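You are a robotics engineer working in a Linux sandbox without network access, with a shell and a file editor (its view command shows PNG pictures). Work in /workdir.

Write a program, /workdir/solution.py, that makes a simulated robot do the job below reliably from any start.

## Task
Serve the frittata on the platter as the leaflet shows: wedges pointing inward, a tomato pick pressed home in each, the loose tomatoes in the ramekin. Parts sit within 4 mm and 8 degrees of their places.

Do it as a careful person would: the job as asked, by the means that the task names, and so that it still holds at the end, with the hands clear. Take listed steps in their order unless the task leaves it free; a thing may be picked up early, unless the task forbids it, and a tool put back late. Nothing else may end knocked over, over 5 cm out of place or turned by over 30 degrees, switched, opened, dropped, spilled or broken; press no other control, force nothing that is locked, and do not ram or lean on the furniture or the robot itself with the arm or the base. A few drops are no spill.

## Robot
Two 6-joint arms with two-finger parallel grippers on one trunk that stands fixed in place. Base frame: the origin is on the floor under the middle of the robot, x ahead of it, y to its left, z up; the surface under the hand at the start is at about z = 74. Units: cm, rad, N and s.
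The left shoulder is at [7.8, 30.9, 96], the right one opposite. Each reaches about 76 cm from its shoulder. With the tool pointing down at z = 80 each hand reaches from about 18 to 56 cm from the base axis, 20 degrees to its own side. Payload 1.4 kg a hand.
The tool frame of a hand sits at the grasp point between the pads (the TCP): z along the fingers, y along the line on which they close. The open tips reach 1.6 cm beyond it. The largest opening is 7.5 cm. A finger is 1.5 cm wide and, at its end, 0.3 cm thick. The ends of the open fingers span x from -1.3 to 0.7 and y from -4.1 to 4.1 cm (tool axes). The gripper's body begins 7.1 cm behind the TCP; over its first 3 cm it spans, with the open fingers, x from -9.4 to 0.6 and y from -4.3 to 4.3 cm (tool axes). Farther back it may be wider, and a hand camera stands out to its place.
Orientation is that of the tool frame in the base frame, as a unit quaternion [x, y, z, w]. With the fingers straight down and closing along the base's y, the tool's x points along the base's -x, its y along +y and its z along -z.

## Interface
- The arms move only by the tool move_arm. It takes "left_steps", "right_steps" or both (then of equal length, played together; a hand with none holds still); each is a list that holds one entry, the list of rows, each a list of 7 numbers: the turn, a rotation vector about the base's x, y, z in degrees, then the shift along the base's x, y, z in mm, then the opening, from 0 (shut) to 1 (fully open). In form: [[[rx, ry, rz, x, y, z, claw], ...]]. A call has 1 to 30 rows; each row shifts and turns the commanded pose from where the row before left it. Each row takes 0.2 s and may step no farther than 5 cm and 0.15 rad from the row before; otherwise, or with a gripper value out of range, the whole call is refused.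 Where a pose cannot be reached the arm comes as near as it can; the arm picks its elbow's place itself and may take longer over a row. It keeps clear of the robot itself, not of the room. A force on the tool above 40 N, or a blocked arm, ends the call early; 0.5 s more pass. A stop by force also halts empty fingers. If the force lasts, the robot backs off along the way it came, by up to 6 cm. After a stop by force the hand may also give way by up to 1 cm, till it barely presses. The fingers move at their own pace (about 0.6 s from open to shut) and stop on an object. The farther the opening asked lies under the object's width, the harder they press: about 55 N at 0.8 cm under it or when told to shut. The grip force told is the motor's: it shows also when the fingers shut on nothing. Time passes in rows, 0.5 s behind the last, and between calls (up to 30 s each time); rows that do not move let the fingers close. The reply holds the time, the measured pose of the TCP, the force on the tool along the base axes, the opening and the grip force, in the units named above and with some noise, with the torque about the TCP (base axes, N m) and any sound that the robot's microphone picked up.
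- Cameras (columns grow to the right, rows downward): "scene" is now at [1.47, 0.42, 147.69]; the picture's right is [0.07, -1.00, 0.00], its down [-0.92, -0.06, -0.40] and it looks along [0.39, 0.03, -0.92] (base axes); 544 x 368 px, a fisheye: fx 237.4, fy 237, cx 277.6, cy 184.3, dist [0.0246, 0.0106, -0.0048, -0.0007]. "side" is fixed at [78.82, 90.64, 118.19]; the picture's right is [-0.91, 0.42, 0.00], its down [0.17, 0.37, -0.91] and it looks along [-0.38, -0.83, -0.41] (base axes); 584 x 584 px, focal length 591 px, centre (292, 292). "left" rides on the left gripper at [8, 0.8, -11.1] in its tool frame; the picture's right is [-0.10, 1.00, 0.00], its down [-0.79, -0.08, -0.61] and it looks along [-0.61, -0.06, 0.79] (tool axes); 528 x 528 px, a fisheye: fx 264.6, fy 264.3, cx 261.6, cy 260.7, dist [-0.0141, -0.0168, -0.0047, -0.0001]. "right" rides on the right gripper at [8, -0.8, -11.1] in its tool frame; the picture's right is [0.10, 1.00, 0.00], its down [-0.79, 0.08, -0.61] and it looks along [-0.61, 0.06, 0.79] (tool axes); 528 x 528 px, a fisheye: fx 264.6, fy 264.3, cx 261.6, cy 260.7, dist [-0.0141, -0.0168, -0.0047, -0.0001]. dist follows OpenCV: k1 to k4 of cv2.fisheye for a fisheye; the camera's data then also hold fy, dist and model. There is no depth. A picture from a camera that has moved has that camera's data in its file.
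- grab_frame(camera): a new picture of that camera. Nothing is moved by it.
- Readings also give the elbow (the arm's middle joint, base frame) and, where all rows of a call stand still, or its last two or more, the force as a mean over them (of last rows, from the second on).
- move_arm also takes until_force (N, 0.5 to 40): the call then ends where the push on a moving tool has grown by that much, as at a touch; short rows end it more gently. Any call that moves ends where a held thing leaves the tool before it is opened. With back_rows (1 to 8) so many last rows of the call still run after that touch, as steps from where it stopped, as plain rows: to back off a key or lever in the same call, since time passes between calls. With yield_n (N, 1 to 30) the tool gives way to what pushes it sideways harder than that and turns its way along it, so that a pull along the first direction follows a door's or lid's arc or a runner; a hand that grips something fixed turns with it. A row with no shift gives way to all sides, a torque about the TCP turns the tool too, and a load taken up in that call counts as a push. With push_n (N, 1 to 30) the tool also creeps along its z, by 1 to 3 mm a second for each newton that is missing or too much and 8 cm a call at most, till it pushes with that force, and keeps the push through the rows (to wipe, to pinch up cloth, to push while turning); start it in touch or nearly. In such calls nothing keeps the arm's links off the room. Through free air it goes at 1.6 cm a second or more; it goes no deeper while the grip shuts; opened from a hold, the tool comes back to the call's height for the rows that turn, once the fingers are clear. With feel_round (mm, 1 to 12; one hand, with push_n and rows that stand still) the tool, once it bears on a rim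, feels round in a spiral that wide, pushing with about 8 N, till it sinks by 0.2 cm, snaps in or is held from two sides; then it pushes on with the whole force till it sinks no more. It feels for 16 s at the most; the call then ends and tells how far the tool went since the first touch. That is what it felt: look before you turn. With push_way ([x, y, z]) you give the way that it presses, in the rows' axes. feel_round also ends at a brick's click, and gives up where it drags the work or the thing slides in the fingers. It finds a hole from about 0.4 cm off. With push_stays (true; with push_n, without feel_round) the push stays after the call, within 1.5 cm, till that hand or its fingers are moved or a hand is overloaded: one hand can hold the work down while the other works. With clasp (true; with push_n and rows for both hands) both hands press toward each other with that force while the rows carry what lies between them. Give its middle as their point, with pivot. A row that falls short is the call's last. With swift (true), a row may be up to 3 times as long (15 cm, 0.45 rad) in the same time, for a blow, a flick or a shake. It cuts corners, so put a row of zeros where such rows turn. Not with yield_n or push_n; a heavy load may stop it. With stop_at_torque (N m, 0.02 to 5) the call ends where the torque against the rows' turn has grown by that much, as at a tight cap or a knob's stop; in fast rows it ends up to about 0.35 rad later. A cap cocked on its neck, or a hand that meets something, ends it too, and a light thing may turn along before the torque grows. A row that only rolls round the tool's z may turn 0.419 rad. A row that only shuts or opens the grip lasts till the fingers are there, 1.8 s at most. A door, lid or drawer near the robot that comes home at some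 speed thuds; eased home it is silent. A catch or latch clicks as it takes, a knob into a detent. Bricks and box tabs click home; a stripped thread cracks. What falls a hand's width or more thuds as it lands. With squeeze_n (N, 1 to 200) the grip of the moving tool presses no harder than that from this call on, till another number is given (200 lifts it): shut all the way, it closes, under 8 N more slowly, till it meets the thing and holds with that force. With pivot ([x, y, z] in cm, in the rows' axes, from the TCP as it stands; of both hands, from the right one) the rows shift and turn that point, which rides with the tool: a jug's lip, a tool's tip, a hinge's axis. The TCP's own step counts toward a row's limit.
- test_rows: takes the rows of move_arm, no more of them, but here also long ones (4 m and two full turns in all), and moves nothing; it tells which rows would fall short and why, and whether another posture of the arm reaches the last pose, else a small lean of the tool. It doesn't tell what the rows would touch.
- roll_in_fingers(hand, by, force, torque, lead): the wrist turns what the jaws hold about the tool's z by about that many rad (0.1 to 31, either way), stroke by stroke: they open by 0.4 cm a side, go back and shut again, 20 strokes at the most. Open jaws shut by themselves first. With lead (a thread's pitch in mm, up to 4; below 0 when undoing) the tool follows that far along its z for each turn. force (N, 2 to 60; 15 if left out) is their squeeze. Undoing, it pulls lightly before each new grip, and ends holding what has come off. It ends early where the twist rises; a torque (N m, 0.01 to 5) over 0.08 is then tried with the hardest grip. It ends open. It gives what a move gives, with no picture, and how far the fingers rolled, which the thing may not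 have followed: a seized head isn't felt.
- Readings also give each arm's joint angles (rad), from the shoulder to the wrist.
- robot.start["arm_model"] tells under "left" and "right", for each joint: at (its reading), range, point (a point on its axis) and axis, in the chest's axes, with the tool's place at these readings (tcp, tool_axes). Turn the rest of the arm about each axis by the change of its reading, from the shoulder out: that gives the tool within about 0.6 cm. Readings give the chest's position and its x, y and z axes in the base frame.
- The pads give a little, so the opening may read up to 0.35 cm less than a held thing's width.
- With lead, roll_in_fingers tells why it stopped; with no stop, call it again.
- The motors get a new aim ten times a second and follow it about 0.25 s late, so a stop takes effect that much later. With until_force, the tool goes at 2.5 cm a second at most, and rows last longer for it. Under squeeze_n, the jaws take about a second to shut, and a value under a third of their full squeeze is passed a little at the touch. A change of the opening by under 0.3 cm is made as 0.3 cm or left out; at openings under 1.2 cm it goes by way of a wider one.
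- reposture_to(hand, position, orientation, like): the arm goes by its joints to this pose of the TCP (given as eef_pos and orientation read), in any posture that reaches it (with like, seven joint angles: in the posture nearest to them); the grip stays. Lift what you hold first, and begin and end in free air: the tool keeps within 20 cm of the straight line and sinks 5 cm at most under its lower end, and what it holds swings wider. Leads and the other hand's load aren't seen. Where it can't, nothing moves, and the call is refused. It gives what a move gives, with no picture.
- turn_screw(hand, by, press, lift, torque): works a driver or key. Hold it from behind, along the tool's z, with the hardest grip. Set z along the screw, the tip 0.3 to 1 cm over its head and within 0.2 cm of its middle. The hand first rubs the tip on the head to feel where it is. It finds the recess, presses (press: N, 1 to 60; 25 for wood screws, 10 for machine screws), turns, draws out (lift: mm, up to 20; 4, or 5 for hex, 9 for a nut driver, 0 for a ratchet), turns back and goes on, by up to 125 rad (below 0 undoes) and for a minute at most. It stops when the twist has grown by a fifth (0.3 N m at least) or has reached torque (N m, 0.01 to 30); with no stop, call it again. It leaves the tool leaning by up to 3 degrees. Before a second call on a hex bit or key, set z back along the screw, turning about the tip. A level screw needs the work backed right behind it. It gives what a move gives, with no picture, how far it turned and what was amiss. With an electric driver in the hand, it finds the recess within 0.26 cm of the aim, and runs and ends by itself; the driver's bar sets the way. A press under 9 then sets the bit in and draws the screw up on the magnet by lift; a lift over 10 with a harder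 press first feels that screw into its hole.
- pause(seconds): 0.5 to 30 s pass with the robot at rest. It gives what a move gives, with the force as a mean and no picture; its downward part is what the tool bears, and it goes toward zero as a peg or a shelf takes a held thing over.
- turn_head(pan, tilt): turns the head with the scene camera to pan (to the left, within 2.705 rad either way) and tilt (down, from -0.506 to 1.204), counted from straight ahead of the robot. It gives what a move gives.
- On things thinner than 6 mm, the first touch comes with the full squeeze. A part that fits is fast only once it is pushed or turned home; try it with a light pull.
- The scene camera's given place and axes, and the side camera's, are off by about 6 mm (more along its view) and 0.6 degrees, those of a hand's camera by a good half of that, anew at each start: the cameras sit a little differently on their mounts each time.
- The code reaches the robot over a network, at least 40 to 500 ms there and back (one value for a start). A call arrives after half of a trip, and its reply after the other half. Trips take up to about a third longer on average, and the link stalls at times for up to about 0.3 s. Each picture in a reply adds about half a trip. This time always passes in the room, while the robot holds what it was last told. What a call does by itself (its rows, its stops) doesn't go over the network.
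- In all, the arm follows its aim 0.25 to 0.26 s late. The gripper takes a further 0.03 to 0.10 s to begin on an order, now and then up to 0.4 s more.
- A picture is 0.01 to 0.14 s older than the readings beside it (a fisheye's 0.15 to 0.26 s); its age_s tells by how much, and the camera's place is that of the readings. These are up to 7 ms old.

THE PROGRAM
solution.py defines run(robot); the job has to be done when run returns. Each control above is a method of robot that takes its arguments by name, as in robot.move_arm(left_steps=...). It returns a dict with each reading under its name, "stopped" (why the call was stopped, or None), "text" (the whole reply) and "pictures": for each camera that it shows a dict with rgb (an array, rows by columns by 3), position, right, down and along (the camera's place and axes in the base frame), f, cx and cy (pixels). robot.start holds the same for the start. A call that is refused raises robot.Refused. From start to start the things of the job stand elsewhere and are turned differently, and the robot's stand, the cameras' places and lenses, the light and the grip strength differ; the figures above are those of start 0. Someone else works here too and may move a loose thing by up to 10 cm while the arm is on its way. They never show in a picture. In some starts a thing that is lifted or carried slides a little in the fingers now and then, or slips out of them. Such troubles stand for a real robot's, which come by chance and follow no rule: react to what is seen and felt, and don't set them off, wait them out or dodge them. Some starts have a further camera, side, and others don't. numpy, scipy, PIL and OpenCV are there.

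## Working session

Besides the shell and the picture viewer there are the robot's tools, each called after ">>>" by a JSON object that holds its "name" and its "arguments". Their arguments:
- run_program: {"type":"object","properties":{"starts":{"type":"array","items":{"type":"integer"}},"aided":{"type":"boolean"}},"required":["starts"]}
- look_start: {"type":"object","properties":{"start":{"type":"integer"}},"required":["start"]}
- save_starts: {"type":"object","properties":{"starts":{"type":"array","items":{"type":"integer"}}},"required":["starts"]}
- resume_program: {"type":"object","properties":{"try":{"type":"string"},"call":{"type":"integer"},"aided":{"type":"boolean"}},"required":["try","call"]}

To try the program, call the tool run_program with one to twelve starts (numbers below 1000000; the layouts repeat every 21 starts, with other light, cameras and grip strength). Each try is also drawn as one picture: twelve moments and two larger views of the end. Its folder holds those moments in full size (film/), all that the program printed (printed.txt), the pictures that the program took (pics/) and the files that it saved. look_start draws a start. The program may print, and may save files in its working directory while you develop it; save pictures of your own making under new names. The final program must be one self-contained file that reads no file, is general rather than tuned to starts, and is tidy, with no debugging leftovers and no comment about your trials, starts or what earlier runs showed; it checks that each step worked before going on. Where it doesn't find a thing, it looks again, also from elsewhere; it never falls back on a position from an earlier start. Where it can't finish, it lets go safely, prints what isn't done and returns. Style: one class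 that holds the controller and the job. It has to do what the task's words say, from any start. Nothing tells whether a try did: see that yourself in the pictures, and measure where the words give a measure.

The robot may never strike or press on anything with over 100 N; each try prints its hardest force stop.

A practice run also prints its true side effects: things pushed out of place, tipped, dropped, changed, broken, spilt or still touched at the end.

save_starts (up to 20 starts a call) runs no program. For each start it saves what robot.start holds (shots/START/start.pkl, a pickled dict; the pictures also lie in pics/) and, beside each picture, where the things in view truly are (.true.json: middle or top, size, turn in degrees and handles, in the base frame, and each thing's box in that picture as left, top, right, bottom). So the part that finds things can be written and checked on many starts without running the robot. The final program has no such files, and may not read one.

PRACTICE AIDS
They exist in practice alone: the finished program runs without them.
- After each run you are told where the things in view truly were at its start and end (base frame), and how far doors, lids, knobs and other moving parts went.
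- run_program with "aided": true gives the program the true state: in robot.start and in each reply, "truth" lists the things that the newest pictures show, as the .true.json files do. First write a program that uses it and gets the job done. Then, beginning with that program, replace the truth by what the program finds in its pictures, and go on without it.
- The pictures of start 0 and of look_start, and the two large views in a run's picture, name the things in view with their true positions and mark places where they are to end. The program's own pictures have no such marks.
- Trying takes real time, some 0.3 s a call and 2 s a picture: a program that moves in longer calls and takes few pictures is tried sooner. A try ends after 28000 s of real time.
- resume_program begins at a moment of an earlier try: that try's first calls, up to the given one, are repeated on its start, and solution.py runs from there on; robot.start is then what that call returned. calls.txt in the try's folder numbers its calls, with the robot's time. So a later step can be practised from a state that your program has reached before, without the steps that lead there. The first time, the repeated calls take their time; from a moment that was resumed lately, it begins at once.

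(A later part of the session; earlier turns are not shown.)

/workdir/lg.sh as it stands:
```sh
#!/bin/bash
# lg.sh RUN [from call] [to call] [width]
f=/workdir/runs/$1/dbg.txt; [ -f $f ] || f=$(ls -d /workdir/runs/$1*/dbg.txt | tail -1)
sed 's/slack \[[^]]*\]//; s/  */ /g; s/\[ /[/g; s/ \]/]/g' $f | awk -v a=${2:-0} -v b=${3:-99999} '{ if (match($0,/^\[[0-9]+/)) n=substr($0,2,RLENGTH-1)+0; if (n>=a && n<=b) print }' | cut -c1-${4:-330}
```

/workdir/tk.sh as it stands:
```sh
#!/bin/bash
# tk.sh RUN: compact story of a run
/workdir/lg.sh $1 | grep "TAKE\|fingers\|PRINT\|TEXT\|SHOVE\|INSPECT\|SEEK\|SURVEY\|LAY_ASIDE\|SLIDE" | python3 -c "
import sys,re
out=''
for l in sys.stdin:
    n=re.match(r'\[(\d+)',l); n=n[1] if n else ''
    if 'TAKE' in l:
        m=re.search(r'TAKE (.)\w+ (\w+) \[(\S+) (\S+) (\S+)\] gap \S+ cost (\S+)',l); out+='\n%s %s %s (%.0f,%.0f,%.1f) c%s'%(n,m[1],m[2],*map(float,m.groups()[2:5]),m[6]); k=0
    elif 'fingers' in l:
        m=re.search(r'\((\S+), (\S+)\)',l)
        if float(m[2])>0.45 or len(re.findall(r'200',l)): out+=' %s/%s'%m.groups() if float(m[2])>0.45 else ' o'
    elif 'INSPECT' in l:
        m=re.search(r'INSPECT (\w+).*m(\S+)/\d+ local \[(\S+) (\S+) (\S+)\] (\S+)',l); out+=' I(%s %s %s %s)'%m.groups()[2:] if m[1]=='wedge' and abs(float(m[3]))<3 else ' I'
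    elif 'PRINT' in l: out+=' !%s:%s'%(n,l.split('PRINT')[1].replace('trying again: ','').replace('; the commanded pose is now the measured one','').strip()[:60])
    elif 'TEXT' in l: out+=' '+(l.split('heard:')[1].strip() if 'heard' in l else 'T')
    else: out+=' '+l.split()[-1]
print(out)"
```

```bash
cd /workdir; for s in 4 5 19; do echo == $s; ./tk.sh 050_start$s | cut -c1-230; done
```

```text
== 4
 SURVEY
48 r pick (34,-9,75.2) c1.6 2.33/2.0 LAY_ASIDE SLIDE_PLATTER 0.55/29.4
88 r ramekin (72,-39,74.0) c1.6 I
92 r ramekin (72,-39,74.0) c1.6 0.48/2.7 0.35/23.8 I !122:the ramekin is not where it was SEEK
128 r ramekin (43,-6,75.2) c1.5 0.44/7.2 0.4/23.8 I
148 r tomato (38,-30,75.2) c0.0 2.33/1.9
165 r tomato (32,-36,75.2) c0.0 2.29/3.3
183 r tomato (29,-45,75.2) c0.0 2.33/2.7 o
202 r tomato (43,-54,75.2) c0.1 I
206 r tomato (43,-54,75.2) c0.1 2.29/3.0
227 l wedge (39,30,76.1) c2.6 I
231 l wedge (39,30,76.1) c2.6 3.74/8.0 3.65/13.2 I(0.03 0.14 -0.02 -1)
256 l wedge (47,13,76.2) c3.4 I !260:the wedge is not where it was SEEK
266 l wedge (53,15,76.5) c2.8 I
270 l wedge (53,15,76.5) c2.8 3.67/6.8 3.61/12.9 I(0.04 0.09 -0.01 -0)
292 l wedge (37,14,75.3) c3.2 3.67/4.1 3.54/10.5 I(0.1 0.24 -0.01 -1)
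316 l wedge (50,-2,76.1) c4.8 3.85/11.7 3.85/11.8 I(0.04 0.07 -0.01 -1)
339 l wedge (58,32,76.5) c1.8 5.06/7.6 4.99/12.7 I(0.12 -0.08 0.01 -0)
363 l wedge (61,21,76.5) c0.4 I
367 l wedge (60,21,76.5) c0.4 5.04/3.2 4.88/9.1 I(0.14 -0.03 0. 1) SHOVE I
397 l wedge (70,27,75.3) c13.0 3.59/0.8 3.52/0.8 3.32/1.5 3.06/12.0 LAY_ASIDE
422 l wedge (31,52,75.3) c1.1 5.06/1.6 4.82/13.0 I(-0.06 -0.07 0.01 0)
445 r pick (40,-40,75.2) c0.9 2.33/2.5 2.18/16.7 snap I(0.22 0.03 -0.04 0)
487 l wedge (51,-2,76.1) c3.4 3.81/12.9 3.81/13.1 I(0.09 0.05 -0.01 2)
510 r pick (53,-45,75.2) c0.1 2.31/3.0 2.18/17.5 snap I(0.15 -0.1 -0.05 1)
552 r pick (27,10,75.2) c1.6 2.33/2.7 2.18/17.5 snap I(0.07 0.08 -0.02 -1)
595 r pick (62,-50,75.2) c5.0 2.35/4.5 2.18/16.9 snap I(0.13 -0.15 0.21 0)
642 r pick (45,-30,75.8) c4.1 2.33/2.7 LAY_ASIDE
658 r pick (33,-48,75.2) c0.1 2.29/4.0 2.18/16.4 snap I(-0.28 0.22 -0.02 0)
704 l wedge (43,-16,76.1) c2.9 T 3.67/2.8 3.54/9.7 I(-0.35 -0. -0.01 -1)
732 l wedge (43,-16,76.1) c4.1 3.74/5.2 3.63/12.0 !745:the platter is not where it was LAY_ASIDE SEEK SURVEY T !796:stopped in row 18 (right hand): the arm was blocked
796 l wedge (32,52,75.3) c3.9 I
800 l wedge (32,52,75.3) c3.9 3.7/4.0 3.59/10.8 T !811:stopped in row 24 (right hand): the arm was blocked LAY_ASIDE
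817 l wedge (31,52,75.3) c3.9 I
821 l wedge (31,52,75.3) c3.9 3.78/10.8 3.76/10.9 I(-0.33 0.17 -0.01 0)
845 l wedge (51,-11,76.0) c2.6 3.67/5.8 3.59/12.4 I(0.27 -0.02 0. 10)
868 l wedge (43,2,76.1) c0.0 5.04/3.3 4.91/8.9 I(0.22 -0.12 -0.01 2)
891 l wedge (35,-2,76.2) c0.4 5.13/7.9 5.04/12.4 I(0. 0.06 0.01 -0)
912 l wedge (51,-2,76.0) c3.2 5.08/4.9 4.99/10.9 I(0.03 0.07 -0.01 1)
933 l wedge (43,-16,76.1) c5.5 3.72/8.1 3.63/12.2 I(-0.17 -0.13 -0.03 -7)
957 l wedge (51,-12,76.1) c4.2 3.76/7.6 3.67/12.5 I(0.04 0.38 -0.02 1)
976 l wedge (42,-16,76.1) c7.0 3.74/8.7 3.74/8.4 I(-0.22 -0.26 -0.02 5)
1001 l wedge (51,-11,76.1) c5.6 3.72/4.5 3.63/12.3 I(0.13 0.22 -0.03 2)
1021 r pick (23,-24,75.2) c4.3 2.6/0.7 2.55/2.9 LAY_ASIDE
1044 r pick (33,-48,75.2) c0.1 2.31/3.0 2.18/16.4 snap I(-0.14 0.09 -0.02 1) I
1101 l wedge (35,-12,76.0) c0.5 5.1/10.4 5.1/10.2 I(-0.05 -0.52 -0.01 -3)
1128 l wedge (42,2,76.0) c1.5 5.06/2.5 4.91/9.3 I(-0.18 0.51 -0. 3)
1151 l wedge (35,-3,76.1) c1.9 5.17/8.7 5.17/8.7 I(0.19 0.08 0.01 -7)
1175 l wedge (50,-3,76.0) c4.5 5.06/5.9 4.97/11.8 I(0.13 0.55 -0.02 4)
1201 l wedge (42,-16,76.0) c8.4 3.63/4.4 3.52/11.0 I(-0.2 -0.53 -0.01 -5)
1223 l wedge (51,-12,76.0) c7.1 3.72/4.5 3.61/11.7 I(-0.03 0.69 -0.04 4)
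1244 l wedge (42,2,76.0) c3.0 5.04/3.2 4.91/8.6 I(0.08 0.14 -0.03 0)
1264 l wedge (34,-2,76.1) c3.2 5.06/2.7 4.91/8.8 I(0.15 -0.57 0.02 -4)
1284 l wedge (35,-11,76.1) c2.0 5.15/8.1 5.06/13.8 I(-0.09 -0.07 0. -0)
1311 l wedge (42,-16,76.1) c10.0 3.74/10.5 3.74/10.7 I(-0.18 -0.15 -0.01 6)
1332 l wedge (35,-2,76.1) c4.9 5.06/7.3 4.99/13.3 I(0.07 0.01 0.02 -2)
1359 l wedge (43,-16,76.1) c11.3 3.67/5.3 3.59/12.0 I(-0.21 -0.18 -0.01 3) I !1394:the frittata is served
== 5
 SURVEY
48 r pick (36,2,75.2) c1.6 2.34/2.0 LAY_ASIDE
67 l pick (35,-17,75.2) c2.4 2.34/2.7 LAY_ASIDE SLIDE_PLATTER 0.44/27.5 T !107:the hand is not on the rim SLIDE_PLATTER 0.58/27.9 SEEK
130 r ramekin (77,-28,74.0) c1.9 I
134 r ramekin (77,-28,74.0) c1.9 0.46/2.7 0.4/22.9 I
158 r tomato (38,-25,75.2) c0.0 2.33/1.6
174 r tomato (58,-36,75.2) c0.0 2.29/2.9
191 r tomato (51,-44,75.2) c0.1 I
195 r tomato (51,-44,75.2) c0.1 2.33/2.2
215 r tomato (57,-45,75.2) c0.2 I
219 r tomato (57,-45,75.2) c0.2 2.28/3.3
239 l wedge (47,22,76.5) c1.1 5.02/3.6 4.88/9.1 I(-0.05 0.11 -0.02 -0)
261 l wedge (47,38,76.5) c1.1 5.04/3.1 4.9/8.7 I(-0.18 0.03 -0.01 -1)
284 l wedge (36,24,75.3) c1.7 5.05/2.5 4.82/12.7 I(0.05 0.11 -0.01 1)
307 l wedge (64,28,76.5) c2.7 5.02/4.1 4.88/9.6 I(-0.07 -0.05 -0.02 -0)
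337 l wedge (61,38,76.4) c0.4 5.04/3.1 4.9/8.6 T !347:stopped in row 13 (left hand): the held thing left the tool SEEK
353 l wedge (62,45,75.3) c2.1 I !357:the wedge is not seen clearly SEEK
364 l wedge (67,49,75.5) c1.8 I
370 l wedge (52,25,76.6) c2.2 5.08/4.1 4.94/9.6 I(0.16 0.01 0.01 1)
392 l wedge (67,49,75.4) c2.1 5.04/5.6 4.94/10.8 LAY_ASIDE
417 l wedge (33,52,75.3) c1.1 5.08/2.3 4.84/12.7 I(0.23 -0.05 0.01 0)
440 r pick (28,-28,75.2) c0.1 2.33/2.3 2.14/19.6 snap I(0. -0.07 -0.02 1)
482 r pick (37,-32,75.2) c0.1 2.3/3.4 2.15/20.6 snap I(0.19 -0.02 0.02 1)
523 r pick (29,-16,75.2) c1.6 2.3/3.1 2.09/17.6 snap I(0.11 0.14 -0.02 -1)
572 r pick (39,-42,75.2) c1.6 2.33/2.9 2.14/19.6 snap I(0.12 -0.08 -0.01 0)
613 r pick (66,-23,75.2) c3.2 I
618 r pick (66,-23,75.2) c3.1 2.42/11.1 2.32/17.8 2.38/6.7 T T !644:stopped in row 3 (left hand): the force on the tool passed i LAY_ASIDE SEEK
660 r pick (34,-40,75.2) c0.1 2.34/0.6 2.22/4.5 2.12/16.8 snap I(0.45 0.17 -0.03 1)
709 l wedge (43,-8,76.1) c2.5 3.73/6.7 3.66/12.8 T !720:stopped in row 7 (left hand): the held thing left the tool SEEK SURVEY SURVEY SURVEY
876 l wedge (34,5,76.1) c2.5 3.48/2.4 3.37/10.3 I(-0.01 -0.04 0.01 -0) SURVEY
948 l wedge (41,10,76.1) c0.6 I(0.22 1.6 0. 10)
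952 l wedge (41,11,76.1) c0.6 5.03/3.7 4.9/9.7 I(0.03 -0.05 0. -1)
974 l wedge (24,38,75.3) c0.2 5.05/4.0 4.92/9.6 LAY_ASIDE
992 l wedge (31,46,75.3) c2.5 I
996 l wedge (31,46,75.3) c2.5 3.78/9.0 3.78/8.9 I(-0.29 0.01 0.01 -0)
1020 l wedge (42,-7,76.1) c4.0 3.7/6.1 3.61/12.5 I(-0.07 0. 0.09 0)
1041 l pick (48,-15,75.2) c2.0 I
1046 l pick (48,-15,75.2) c2.3 2.28/3.9 LAY_ASIDE
1065 r pick (29,-18,75.2) c0.1 2.35/1.5 2.15/20.1 !1100:the wedge is not where it was LAY_ASIDE SEEK SURVEY
1172 l wedge (43,11,76.1) c0.8 I(0.34 -0.47 0. 4)
1176 l wedge (43,11,76.1) c0.8 5.04/2.7 4.9/8.0 I(0.45 -0.06 -0. 1)
1196 l wedge (42,11,76.1) c2.2 5.05/2.5 4.91/8.6 I(-0.11 0.08 -0. 1)
1216 r pick (36,-36,75.2) c0.1 2.32/3.2 2.15/20.7 snap I(0.05 -0.05 -0.01 -1) I !1266:not in place: tomato (4 of 4)
== 19
 SURVEY
48 l wedge (36,11,75.3) c1.5 5.04/2.7 4.85/12.4 LAY_ASIDE T !58:stopped in row 10 (left hand): the held thing left the tool SEEK SURVEY
117 r pick (36,3,75.2) c2.2 2.35/2.4 LAY_ASIDE
134 r pick (32,-6,75.2) c1.6 2.3/3.3 LAY_ASIDE SLIDE_PLATTER 0.43/32.9 T !170:the hand is not on the rim SLIDE_PLATTER 0.41/32.7 T !189:the hand is not on the rim
190 r ramekin (78,-20,74.0) c2.3 I
194 r ramekin (78,-20,74.0) c2.4 0.53/5.7 0.43/23.0 I
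223 r ramekin (44,7,74.8) c1.5 0.48/7.9 0.46/20.4 I
246 r ramekin (43,7,74.8) c3.0 0.48/8.7 0.46/22.6 I
267 r tomato (37,-14,75.2) c0.0 2.3/2.7
284 r tomato (36,-26,75.2) c0.0 2.35/2.2
303 r tomato (57,-33,75.2) c0.0 2.3/3.0
319 r tomato (63,-34,75.2) c0.0 2.35/2.3
338 l wedge (35,27,75.3) c1.1 5.02/3.1 4.87/9.1 I(-0.17 0.03 -0.03 0)
363 l wedge (37,42,75.3) c2.5 3.7/5.9 3.6/11.7 I(-0.18 -0.07 -0.02 -0)
384 l wedge (46,28,76.5) c2.3 4.9/4.0 4.8/10.1 I(0.07 0.19 -0.03 -1)
408 l wedge (65,29,76.5) c0.7 5.04/2.9 4.87/8.2 I(-0.27 -0.03 0. -0)
433 l wedge (37,2,76.1) c1.7 5.04/2.5 4.9/8.7 T !443:stopped in row 9 (left hand): the held thing left the tool SEEK SURVEY SURVEY SURVEY
599 l wedge (35,1,76.5) c3.3 5.06/2.8 4.85/12.6 I(-0.26 0.05 -0.01 0)
621 l wedge (55,53,75.6) c0.5 5.02/3.6 4.87/8.3 I(0.11 0.02 -0.01 1)
646 l wedge (38,22,75.3) c4.0 5.21/15.5 5.21/15.1 LAY_ASIDE
666 l wedge (33,50,75.3) c1.1 T 5.04/2.7 4.82/12.2 I(0.05 0.04 0.01 0)
689 r pick (24,-13,75.2) c0.2 2.3/4.2 2.18/20.8 snap T I(-0.03 0.06 -0.02 -1)
736 r pick (31,-36,75.2) c0.1 2.33/2.6 2.18/20.7 snap I(-0.03 -0.01 0.01 -1)
785 r pick (35,-20,75.2) c1.6 2.35/2.8 2.18/20.5 snap I(0.06 0.2 -0.02 1)
836 r pick (51,-36,75.2) c1.6 2.35/2.5 2.18/20.6 snap I(0.01 -0.12 -0.01 -0)
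882 r pick (47,-29,75.8) c1.8 2.35/2.5 2.18/20.2 snap I(-0.09 0.04 -0.02 0)
927 r pick (66,-13,75.2) c5.0 I
931 r pick (66,-13,75.2) c5.1 2.35/2.3 LAY_ASIDE
947 r pick (33,-16,75.2) c0.1 2.3/3.5 2.18/20.3 snap I(-0.12 0.03 -0.02 2) I !1000:not in place: tomato (2 of 4)
```

```bash
cd /workdir; ls; wc src/*.py; cat mk.sh; cat src/a_geometry.py
```

```text
dev
lg.sh
mk.sh
mon.sh
mon.txt
ov.py
pics
rs.sh
runs
sh.py
shots
solution.py
src
src_bak1
src_bak10
src_bak11
src_bak2
src_bak3
src_bak4
src_bak5
src_bak6
src_bak7
src_bak8
src_bak9
start0
sub.py
tk.sh
tl.py
v
   420   2649  18426 src/a_geometry.py
   263   1864  14649 src/b_views.py
   282   1919  14784 src/b_wfind.py
    90    621   4929 src/c_room.py
   434   3340  24329 src/d_plan.py
   214   1389  11517 src/e_motion.py
   163    925   8593 src/f_look.py
   229   1290  12113 src/g_handle.py
   213   1026  10147 src/h_job.py
     4      3     53 src/z_run.py
  2312  15026 119540 total
#!/bin/bash
# mk.sh [wrapper]: builds lib.py (no run) and solution.py
cd /workdir; cat src/[a-y]_*.py > dev/lib.py
if [ -n "$1" ]; then cat dev/lib.py dev/wrap_$1.py > solution.py; else cat dev/lib.py src/z_run.py > solution.py; fi
python -c "import ast;ast.parse(open('solution.py').read())"; wc -l solution.py
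"""Serves the frittata as the leaflet shows it.

The hands' cameras survey the table, and the same pictures calibrate the arms. The far side of the
platter is out of reach, so a hand draws it nearer first. The ramekin, the tomatoes, the wedges and
the picks then go onto it in the leaflet's order.
Lengths are in cm, angles in rad, forces in N; a pose is a 4 x 4 matrix in the base frame.
"""
import itertools
import re
from collections import Counter
from types import SimpleNamespace as Record

import cv2
import numpy as np
from scipy import ndimage
from scipy.spatial import ConvexHull
from scipy.spatial.transform import Rotation

HANDS = ("left", "right")
TABLE = 74.0
UP = np.array([0.0, 0.0, 1.0])
DOWNWARD = np.diag([-1.0, 1.0, -1.0])
SECTOR = np.pi / 3
deg = np.radians


# ---------------------------------------------------------------- geometry

def norm(v):
    return np.linalg.norm(v, axis=-1)


def unit(v):
    return np.asarray(v, float) / (norm(v)[..., None] + 1e-12)


def wrap(angle, period=2 * np.pi):
    return (angle + period / 2) % period - period / 2


def heading(v):
    return np.arctan2(v[..., 1], v[..., 0])


def polar(angle):
    return np.stack([np.cos(angle), np.sin(angle), np.zeros_like(angle)], -1)


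def about(axis, angle):
    """Rotation matrices about one of the coordinate axes."""
    out = np.zeros(np.shape(angle) + (3, 3))
    i, j = (axis + 1) % 3, (axis + 2) % 3
    out[..., axis, axis] = 1
    out[..., i, i] = out[..., j, j] = np.cos(angle)
    out[..., j, i] = np.sin(angle)
    out[..., i, j] = -np.sin(angle)
    return out


def turn(vector):
    return Rotation.from_rotvec(vector).as_matrix()


def turn_between(a, b):
    """The least rotation that takes direction a to direction b."""
    return turn(unit(np.cross(a, b)) * np.arccos(np.clip(unit(a) @ unit(b), -1, 1)))


def pose(rotation, position):
    out = np.zeros(np.broadcast_shapes(np.shape(rotation)[:-2], np.shape(position)[:-1]) + (4, 4))
    out[..., :3, :3], out[..., :3, 3], out[..., 3, 3] = rotation, position, 1
    return out


def rot(frame):
    return frame[..., :3, :3]


def pos(frame):
    return frame[..., :3, 3]


def inverse(frame):
    back = np.swapaxes(rot(frame), -1, -2)
    return pose(back, -(back @ frame[..., :3, 3:])[..., 0])


def apply(frame, points):
    """Points of a frame, given in its parent; many frames take a list of points each."""
    offset = pos(frame) if np.ndim(points) == 1 or frame.ndim == 2 else pos(frame)[..., None, :]
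    return np.asarray(points, float) @ np.swapaxes(rot(frame), -1, -2) + offset


def shifted(frame, by):
    return pose(rot(frame), pos(frame) + by)


def nudged(frame, twist):
    """The frame turned about its origin by twist[:3] and shifted by twist[3:]."""
    return pose(turn(twist[:3]) @ rot(frame), pos(frame) + twist[3:])


def twist_to(a, b):
    return np.r_[Rotation.from_matrix(rot(b) @ rot(a).T).as_rotvec(), pos(b) - pos(a)]


def placed(rotation, local, point):
    """Poses with these rotations that bring their own point `local` to `point`."""
    return pose(rotation, point - (rotation @ np.asarray(local, float)[..., None])[..., 0])


def grid(*axes):
    return [a.ravel() for a in np.meshgrid(*axes, indexing="ij")]


def tool_rotation(yaw, bank, tilt):
    """Fingers down; tilt leans them away from the camera, bank lifts one finger over the other."""
    return about(2, yaw) @ about(0, bank) @ about(1, -np.asarray(tilt)) @ DOWNWARD


def backed(tool, height):
    """The tool drawn back between its fingers' faces, as steeply as can be."""
    closing = tool[..., :3, 1]
    return shifted(tool, height * unit(UP - closing * closing[..., 2:]))


def eased(count):
    t = np.arange(1, count + 1) / count
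    return 1 - (1 - t) ** 2 * (1 + 2 * t)


def steady(count):
    steps = np.minimum(np.arange(1, count + 1), np.arange(count, 0, -1)).clip(0, 8)
    return np.cumsum(steps) / steps.sum()


# ---------------------------------------------------------------- arms

STIFFNESS = np.array([80.0, 80.0, 80.0, 10.0, 10.0, 10.0])
FULL_GAP = 7.5
# How an arm departs from its readings: joint offsets, sag per N m, play, the camera's seat, the base's place.
FLAW_MEAN = np.r_[0, -5, -3, -10, 0, 0, 0, 0.85, -0.15, 6, 0, 7, -2, [0] * 14] / 1e3
FLAW_SPREAD = np.r_[8, 8, 8, 35, 30, 30, 0.1, 0.5, 0.6, 3, 8, 5, 1, [0.4] * 5, [5] * 3, [300] * 3, [3000] * 3] / 1e3
# How far a joint trails its command, in mrad: constant, friction, load, friction under load.
LAG_MEAN = np.array([[0, 8, 0, 0], [-2, 10.5, -0.4, 2.4], [-3, 11, 0, 1.5], [0, 19, 0, 3], [0, 19, 0, 0], [0, 16, 0, 0]])
LAG_SPREAD = np.array([2, 3, 0.3, 0.4] * 6)
# At rest only the turntable keeps some of its drive, which holds it to one side of its play.
REST_DRIVE = np.array([0.35, 0, 0, 0, 0, 0])
# How well the commanded pose is known after the robot has set it to the measured one, in (mm, mrad) squared.
OFFSET_DOUBT = np.diag([2.0, 2, 2, 6, 6, 6]) ** 2
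# By how much a joint misses a small step, as it sticks and slips.
JITTER = np.array([1.2, 4, 5, 4, 3, 3]) / 1e3


def read_arm(start, hand):
    """The arm's dimensions and limits: a turntable, three parallel joints, a side joint and a roll."""
    model, used = start["arm_model"][hand], [0, 1, 3, 4, 5, 6]
    chest = np.round(start["chest position"], 1)
    point, axis, at = (np.array(model[key], float)[used] for key in ("point", "axis", "at"))
    point += chest
    tool, outward = np.array(model["tool_axes"]).T, np.cross(axis[1], UP)
    sign = np.sign([axis[0, 2], 1, 1, 1, axis[4] @ outward, -axis[5] @ tool[:, 2]])
    forearm = point[3] - point[2]
    bend = at[1] + at[2] - np.arctan2(forearm @ outward, forearm[2])
    zero = np.array([0, 0, bend, -bend, np.pi / 2, 0])
    reach = np.linalg.lstsq(np.c_[axis[4], -axis[5]], point[5] - point[4], rcond=None)[0][0]
    wrist = point[4] + reach * axis[4]
    limits = (np.array(model["range"])[used] - zero[:, None]) * sign[:, None]
    arm = Record(name=hand, base=np.r_[point[0, :2], point[1, 2]], flaws=FLAW_MEAN, slack=np.zeros(6),
                 low=limits.min(1), high=limits.max(1),
                 links=[(point[1] - point[0]) @ outward, norm(point[2] - point[1]), norm(forearm), norm(wrist - point[3])],
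                 tcp=(np.array(model["tcp"]) + chest - wrist) @ tool)
    # Whatever the flaws are, together they leave the fingertips within millimetres of their reading at the start.
    q = (at - zero) * sign
    lever = 100 * jacobian(arm, q)[:3]
    drift = np.hstack([lever, lever * joint_loads(arm, q), np.zeros((3, 12)), np.eye(3)])
    arm.flaws = arm.flaw_mean = np.r_[FLAW_MEAN[:24], -drift @ FLAW_MEAN]
    arm.flaw_hold = np.diag(FLAW_SPREAD ** -2) + drift.T @ drift / 0.3 ** 2
    return arm


def skeleton(arm, q):
    """Shoulder, elbow, end of the forearm, wrist and the tool's pose."""
    outward, pitch = polar(q[..., 0]), np.cumsum(q[..., 1:4], -1)
    joints = [arm.base + arm.flaws[24:] + arm.links[0] * outward]
    for i in range(3):
        along = np.sin(pitch[..., i, None]) * outward + np.cos(pitch[..., i, None]) * UP
        joints.append(joints[-1] + arm.links[i + 1] * along)
    rotation = (about(2, q[..., 0]) @ about(1, pitch[..., 2] - np.pi) @ about(0, q[..., 4])
                @ about(2, q[..., 5]) @ DOWNWARD)
    return (*joints, pose(rotation, joints[-1] + rotation @ arm.tcp))


def tool_pose(arm, q):
    return skeleton(arm, q)[-1]


def joint_angles(arm, tool):
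    wrist = pos(tool) - rot(tool) @ arm.tcp - arm.base - arm.flaws[24:]
    yaw = heading(wrist)
    m = about(2, -yaw) @ rot(tool) @ DOWNWARD
    pitch = np.arctan2(m[..., 0, 2], m[..., 2, 2]) + np.pi
    offset, upper, fore, link = arm.links
    x = norm(wrist[..., :2]) - offset - link * np.sin(pitch)
    z = wrist[..., 2] - link * np.cos(pitch)
    elbow = np.arccos(np.clip((x * x + z * z - upper ** 2 - fore ** 2) / (2 * upper * fore), -1, 1))
    shoulder = np.arctan2(x, z) - np.arctan2(fore * np.sin(elbow), upper + fore * np.cos(elbow))
    return np.stack([yaw, shoulder, elbow, pitch - shoulder - elbow, -np.arcsin(np.clip(m[..., 1, 2], -1, 1)),
                     np.arctan2(m[..., 1, 0], m[..., 1, 1])], -1)


def read_angles(arm, tool):
    """The joint angles that belong to a pose as the robot reports it."""
    return joint_angles(arm, shifted(tool, arm.flaws[24:]))


def joint_room(arm, q):
    """How far the joints are from their stops and the elbow from being stretched; below 0 is too near."""
    return np.minimum(np.minimum(q - arm.low, arm.high - q).min(-1) - 0.09, q[..., 2] - 0.28)


def joint_loads(arm, q):
    """The torque of gravity on each joint, in N m."""
    shoulder, elbow, end, wrist, tool = skeleton(arm, q)
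    centres = np.array([(shoulder + elbow) / 2, (elbow + end) / 2, (end + wrist) / 2, wrist + rot(tool) @ [0.3, 0, 5.5]])
    weights = np.outer([1.3, 1.0, 0.45, 0.9], -0.0981 * UP)
    across = polar(q[0] + np.pi / 2)
    side = about(2, q[0]) @ about(1, q[1:4].sum() - np.pi)[:, 0]
    hinges = [(shoulder, across, 0), (elbow, across, 1), (end, across, 2), (wrist, side, 3), (wrist, -tool[:3, 2], 3)]
    return np.array([0] + [np.cross(centres[i:] - at, weights[i:]).sum(0) @ axis for at, axis, i in hinges])


def joint_flaws(flaws, loads, way):
    """True joint angles less their readings."""
    return flaws[:6] + flaws[6:12] * loads + flaws[12:18] * way


def jacobian(arm, q, point=(0, 0, 0)):
    """Per joint: the shift of a point of the tool in m, then the tool's turn in its own axes."""
    here, there = tool_pose(arm, q), tool_pose(arm, q + 1e-4 * np.eye(6))
    shift = (apply(there, point) - apply(here, point)) / 100
    return np.hstack([shift, Rotation.from_matrix(rot(here).T @ rot(there)).as_rotvec()]).T * 1e4


def trim(arm, q, goal, point):
    """A small step toward a pose, judged at a point of the tool, by only those joints that are worth their jitter."""
    tool, weights = tool_pose(arm, q), np.array([1, 1, 0.5, 3, 3, 3])
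    lack = weights * np.r_[apply(goal, point) - apply(tool, point), twist_to(tool, goal)[:3] @ rot(tool)]
    levers = (weights * [100, 100, 100, 1, 1, 1])[:, None] * jacobian(arm, q, point)
    choices = np.array(list(itertools.product((0, 1), repeat=6)))
    steps = np.linalg.pinv(levers * choices[:, None]) @ lack
    return steps[np.argmin(norm(lack - steps @ levers.T) ** 2 + choices @ (norm(levers.T) * JITTER) ** 2 + norm(steps) ** 2)]


def lag_terms(arm, q, way):
    """What the trailing of the joints is linear in: their friction, and an offset of the commanded pose."""
    loads, terms = joint_loads(arm, q), np.zeros((6, 30))
    for j in range(6):
        terms[j, 4 * j:4 * j + 4] = 1, way[j], loads[j], way[j] * abs(loads[j])
    jac = jacobian(arm, q)
    terms[:, 24:] = np.linalg.solve(jac.T @ jac + 1e-4 * np.eye(6), jac.T)
    return terms


def command_for(arm, reading, drive):
    """The command under which the joints stand at a reading, driven by these shares of their friction."""
    return reading + lag_terms(arm, reading, drive) @ arm.lag / 1e3


# ---------------------------------------------------------------- shapes

def ring(radius, z, count=32):
    return radius * polar(np.arange(count) * 2 * np.pi / count) + z * UP


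def convex(points, tint=None, radius=None, hollow=False):
    """A convex part; one with a tint is looked for in pictures, one with a radius is a ball."""
    points = np.asarray(points, float)
    middle = points.mean(0)
    return Record(points=points, tint=tint, radius=radius, hollow=hollow, middle=middle, size=norm(points - middle).max(),
                  planes=np.unique(ConvexHull(points).equations.round(4), axis=0))


def ball(radius, tint=None, at=0.0):
    rings = [ring(radius * np.cos(a), radius * np.sin(a), 10) for a in deg([-75, -45, -15, 15, 45, 75])]
    return convex(at + np.vstack(rings), tint, radius)


def prism(corners, bottom, top, tint=None):
    return convex([[x, y, z] for z in (bottom, top) for x, y in corners], tint)


def dish(low_radius, bottom, high_radius, top, tint, count):
    return convex(np.vstack([ring(low_radius, bottom, count), ring(high_radius, top, count)]), tint, hollow=True)


def slab(length, width, height, corner, tint):
    arcs = [(np.sign(np.cos(a)) * (length / 2 - corner) + corner * np.cos(a), np.sign(np.sin(a)) * (width / 2 - corner) + corner * np.sin(a))
            for a in deg(np.add.outer([0, 90, 180, 270], [1, 30, 60, 89]).ravel())]
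    return prism(arcs, 0, height, tint)


def pick_parts(at):
    """A tomato, the green slice under it, the stick and its knob."""
    return [ball(1.17, "red", at), convex(at + np.vstack([ring(1.33, -1.82), ring(1.33, -1.28)]), "green"),
            convex(at + np.vstack([ring(0.14, 3.3, 6), ring(0.14, -2.9, 6), PICK_TIP])), ball(0.35, None, at + 3.37 * UP)]


RIM = 14.71
FLOOR = 0.8
WEDGE_PLACE = 9.08
# Half of a wedge's outline, at mid height and at its faces; the edges between are rounded off.
WEDGE_OUTLINE = np.array([[(-4.32, 0.05), (-4.18, 0.235), (3.85, 2.485), (4.02, 2.39), (4.27, 1.2), (4.36, 0)],
                          [(-4.23, 0.01), (-4.13, 0.15), (3.8, 2.4), (3.94, 2.34), (4.18, 1.2), (4.27, 0)]])
HOLE = np.array([1.35, 0.0, 1.3])
HEEL = np.array([4.2, 0.0, -1.3])
PICK_TIP = np.array([0.0, 0.0, -3.85])
PICK_SEAT = HOLE + 1.85 * UP
SHAPES = {
    "platter": [dish(13.85, 0.2, RIM, 1.63, "white", 120), dish(3.72, FLOOR, 3.72, 1.3, None, 32)],
    "board": [slab(23.6, 22.6, 1.2, 2.0, "brown")],
    "holder": [slab(8.8, 15.0, 2.5, 0.6, "brown")],
    "tray": [slab(4.8, 21.8, 0.6, 1.6, "white")],
    "ramekin": [dish(3.5, 0.07, 4.3, 3.34, "blue", 48)],
    "tomato": [ball(1.17, "red")],
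    "wedge": [convex([(x, side * y, z) for i, z in ((1, -1.24), (0, -1.15), (0, 1.18), (1, 1.27))
                      for x, y in WEDGE_OUTLINE[i] for side in (1, -1)], "egg")],
    "pick": pick_parts(0.0),
}
PIERCED_WEDGE = SHAPES["wedge"] + pick_parts(PICK_SEAT)
# Hollow things as lines in their section (radius, height, radius, height, half thickness).
SECTIONS = {"platter": [(0, 0.4, 13.5, 0.4, 0.35), (13.8, 0.3, 14.35, 1.2, 0.38), (3.88, 0.4, 3.88, 1.0, 0.2)],
            "ramekin": [(0, 0.2, 3.2, 0.2, 0.2), (3.2, 0.2, 4.1, 3.2, 0.2)]}

# A finger from its tip backward: z, front edge, back edge, thickness.
FINGER = np.array([[1.6, 0.55, 0.0, 0.3], [0.9, 0.62, -0.7, 0.38], [0.0, 0.7, -1.7, 0.5], [-0.8, 0.75, -2.55, 0.7],
                   [-2.0, 0.8, -3.9, 1.25], [-3.5, 0.9, -5.5, 1.95], [-5.0, 1.0, -8.5, 2.6], [-6.5, 1.0, -9.0, 2.6]])
PAD = np.array([0.05, 0.0, 1.0])
FINGERTIP = np.array([0.2, 0.0, 1.3])
FINGER_PARTS = [(side, convex([[x, side * y, z] for z, front, back, thick in rows for x in (front, back) for y in (0, thick)]))
                for side in (1, -1) for rows in (FINGER[:4], FINGER[3:6], FINGER[5:] * [1, 1, 0.6, 1])]
FINGER_EDGES = np.array([[np.interp(-z, -FINGER[:, 0], FINGER[:, i]), 0, z] for i in (1, 2) for z in np.arange(1.6, -2.5, -0.1)])
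PALM_PARTS = [prism([(-9.4, -4.5), (-9.4, 4.5), (0.9, 4.5), (0.9, -4.5)], -10, -6.5), prism(ring(3.2, 0, 12)[:, :2] - [4.4, 0], -20, -8)]


def hand_spheres():
    """The hand as rows of x, y, z, radius, and the side to which each one moves as the fingers open."""
    rows = []
    for z in np.r_[1.6:-1:-0.5, -1.5:-7:-1.0]:
        front, back, thick = (np.interp(-z, -FINGER[:, 0], FINGER[:, i]) for i in (1, 2, 3))
        for x in np.linspace(back, front, 2 + int((front - back) / (0.8 if z > -1 else 1.5))):
            rows += [(x, side * y, z, 0 if z > -1 else 0.15, side) for side in (1, -1) for y in (0, thick)]
    rows += [(x, y, z, 1.2, 0) for x, y, z in zip(*grid(np.linspace(-8.4, -0.2, 6), np.linspace(-3.5, 3.5, 5), [-7.4, -9.3]))]
    rows += [(-4.4, 0, z, 3.6, 0) for z in (-11.5, -14, -16.5)] + [(x, 0, -12, 1.2, 0) for x in (0, 2, 4, 6)]
    return np.array(rows + [(8.9, y, -12, 1.7, 0) for y in (-0.8, 0.8)])


HAND = hand_spheres()


def hand_points(tool, gap, spheres=HAND):
    return apply(tool, spheres[:, :3] + np.multiply.outer(np.multiply.outer(gap, spheres[:, 4] / 2), [0, 1, 0]))


def true_angles(arm, reading=None, way=None):
    reading, way = (arm.reading, arm.way) if reading is None else (reading, way)
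    return reading + joint_flaws(arm.flaws, joint_loads(arm, reading), way) + arm.slack


def true_pose(arm):
    return tool_pose(arm, true_angles(arm))


def hand_parts(tool, gap):
    fingers = [(part, tool @ pose(np.eye(3), [0, side * gap / 2, 0])) for side, part in FINGER_PARTS]
    return fingers + [(part, tool) for part in PALM_PARTS]


def link_spheres(arm, q):
    """Centres and radii of spheres that fill the arm's links."""
    shoulder, elbow, end, wrist, _ = skeleton(arm, q)
    spans = [(shoulder, elbow, (0.4, 0.6, 0.8, 1.0), 5.0), (elbow, end, (0.2, 0.4, 0.6, 0.8), 4.8), (end, wrist, (0, 0.6), 4.2)]
    return (np.stack([a + t * (b - a) for a, b, steps, _ in spans for t in steps], -2),
            np.array([radius for _, _, steps, radius in spans for _ in steps]))


def arm_spheres(arm, q):
    """A coarse hull of a whole arm, to keep the two arms apart."""
    links, radii = link_spheres(arm, q)
    hand = [[-4.4, 0, -14], [-4.2, 0, -7], [-1, 0, -1], [7, 0, -12]]
    return np.concatenate([links, apply(tool_pose(arm, q), hand)], -2), np.r_[radii, 5, 7.5, 5, 4]


def distance_to(thing, points):
    """Signed distance from points to a thing, good up to a few cm."""
    local = apply(inverse(thing.pose), points)
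    if thing.kind in SECTIONS:
        flat, out = np.c_[norm(local[:, :2]), local[:, 2]], []
        for r0, z0, r1, z1, thick in SECTIONS[thing.kind]:
            offset, span = flat - [r0, z0], np.array([r1 - r0, z1 - z0])
            out.append(norm(offset - np.outer(np.clip(offset @ span / (span @ span), 0, 1), span)) - thick)
        if thing.kind == "platter":
            aside = flat[:, 0] * np.sin(wrap(heading(local), SECTOR))
            out.append(norm(np.c_[aside, flat[:, 0] - np.clip(flat[:, 0], 4, 14), np.maximum(flat[:, 1] - 0.95, 0)]) - 0.25)
        return np.min(out, 0)
    return np.min([norm(local - part.middle) - part.radius if part.radius
                   else (local @ part.planes[:, :3].T + part.planes[:, 3]).max(1) for part in thing.parts], 0)


def parts_of(things):
    return [(part, thing.pose) for thing in things for part in thing.parts]


def corners(thing):
    return np.vstack([part.points for part in thing.parts])


def pierced(thing):
    return len(thing.parts) == len(PIERCED_WEDGE)
```

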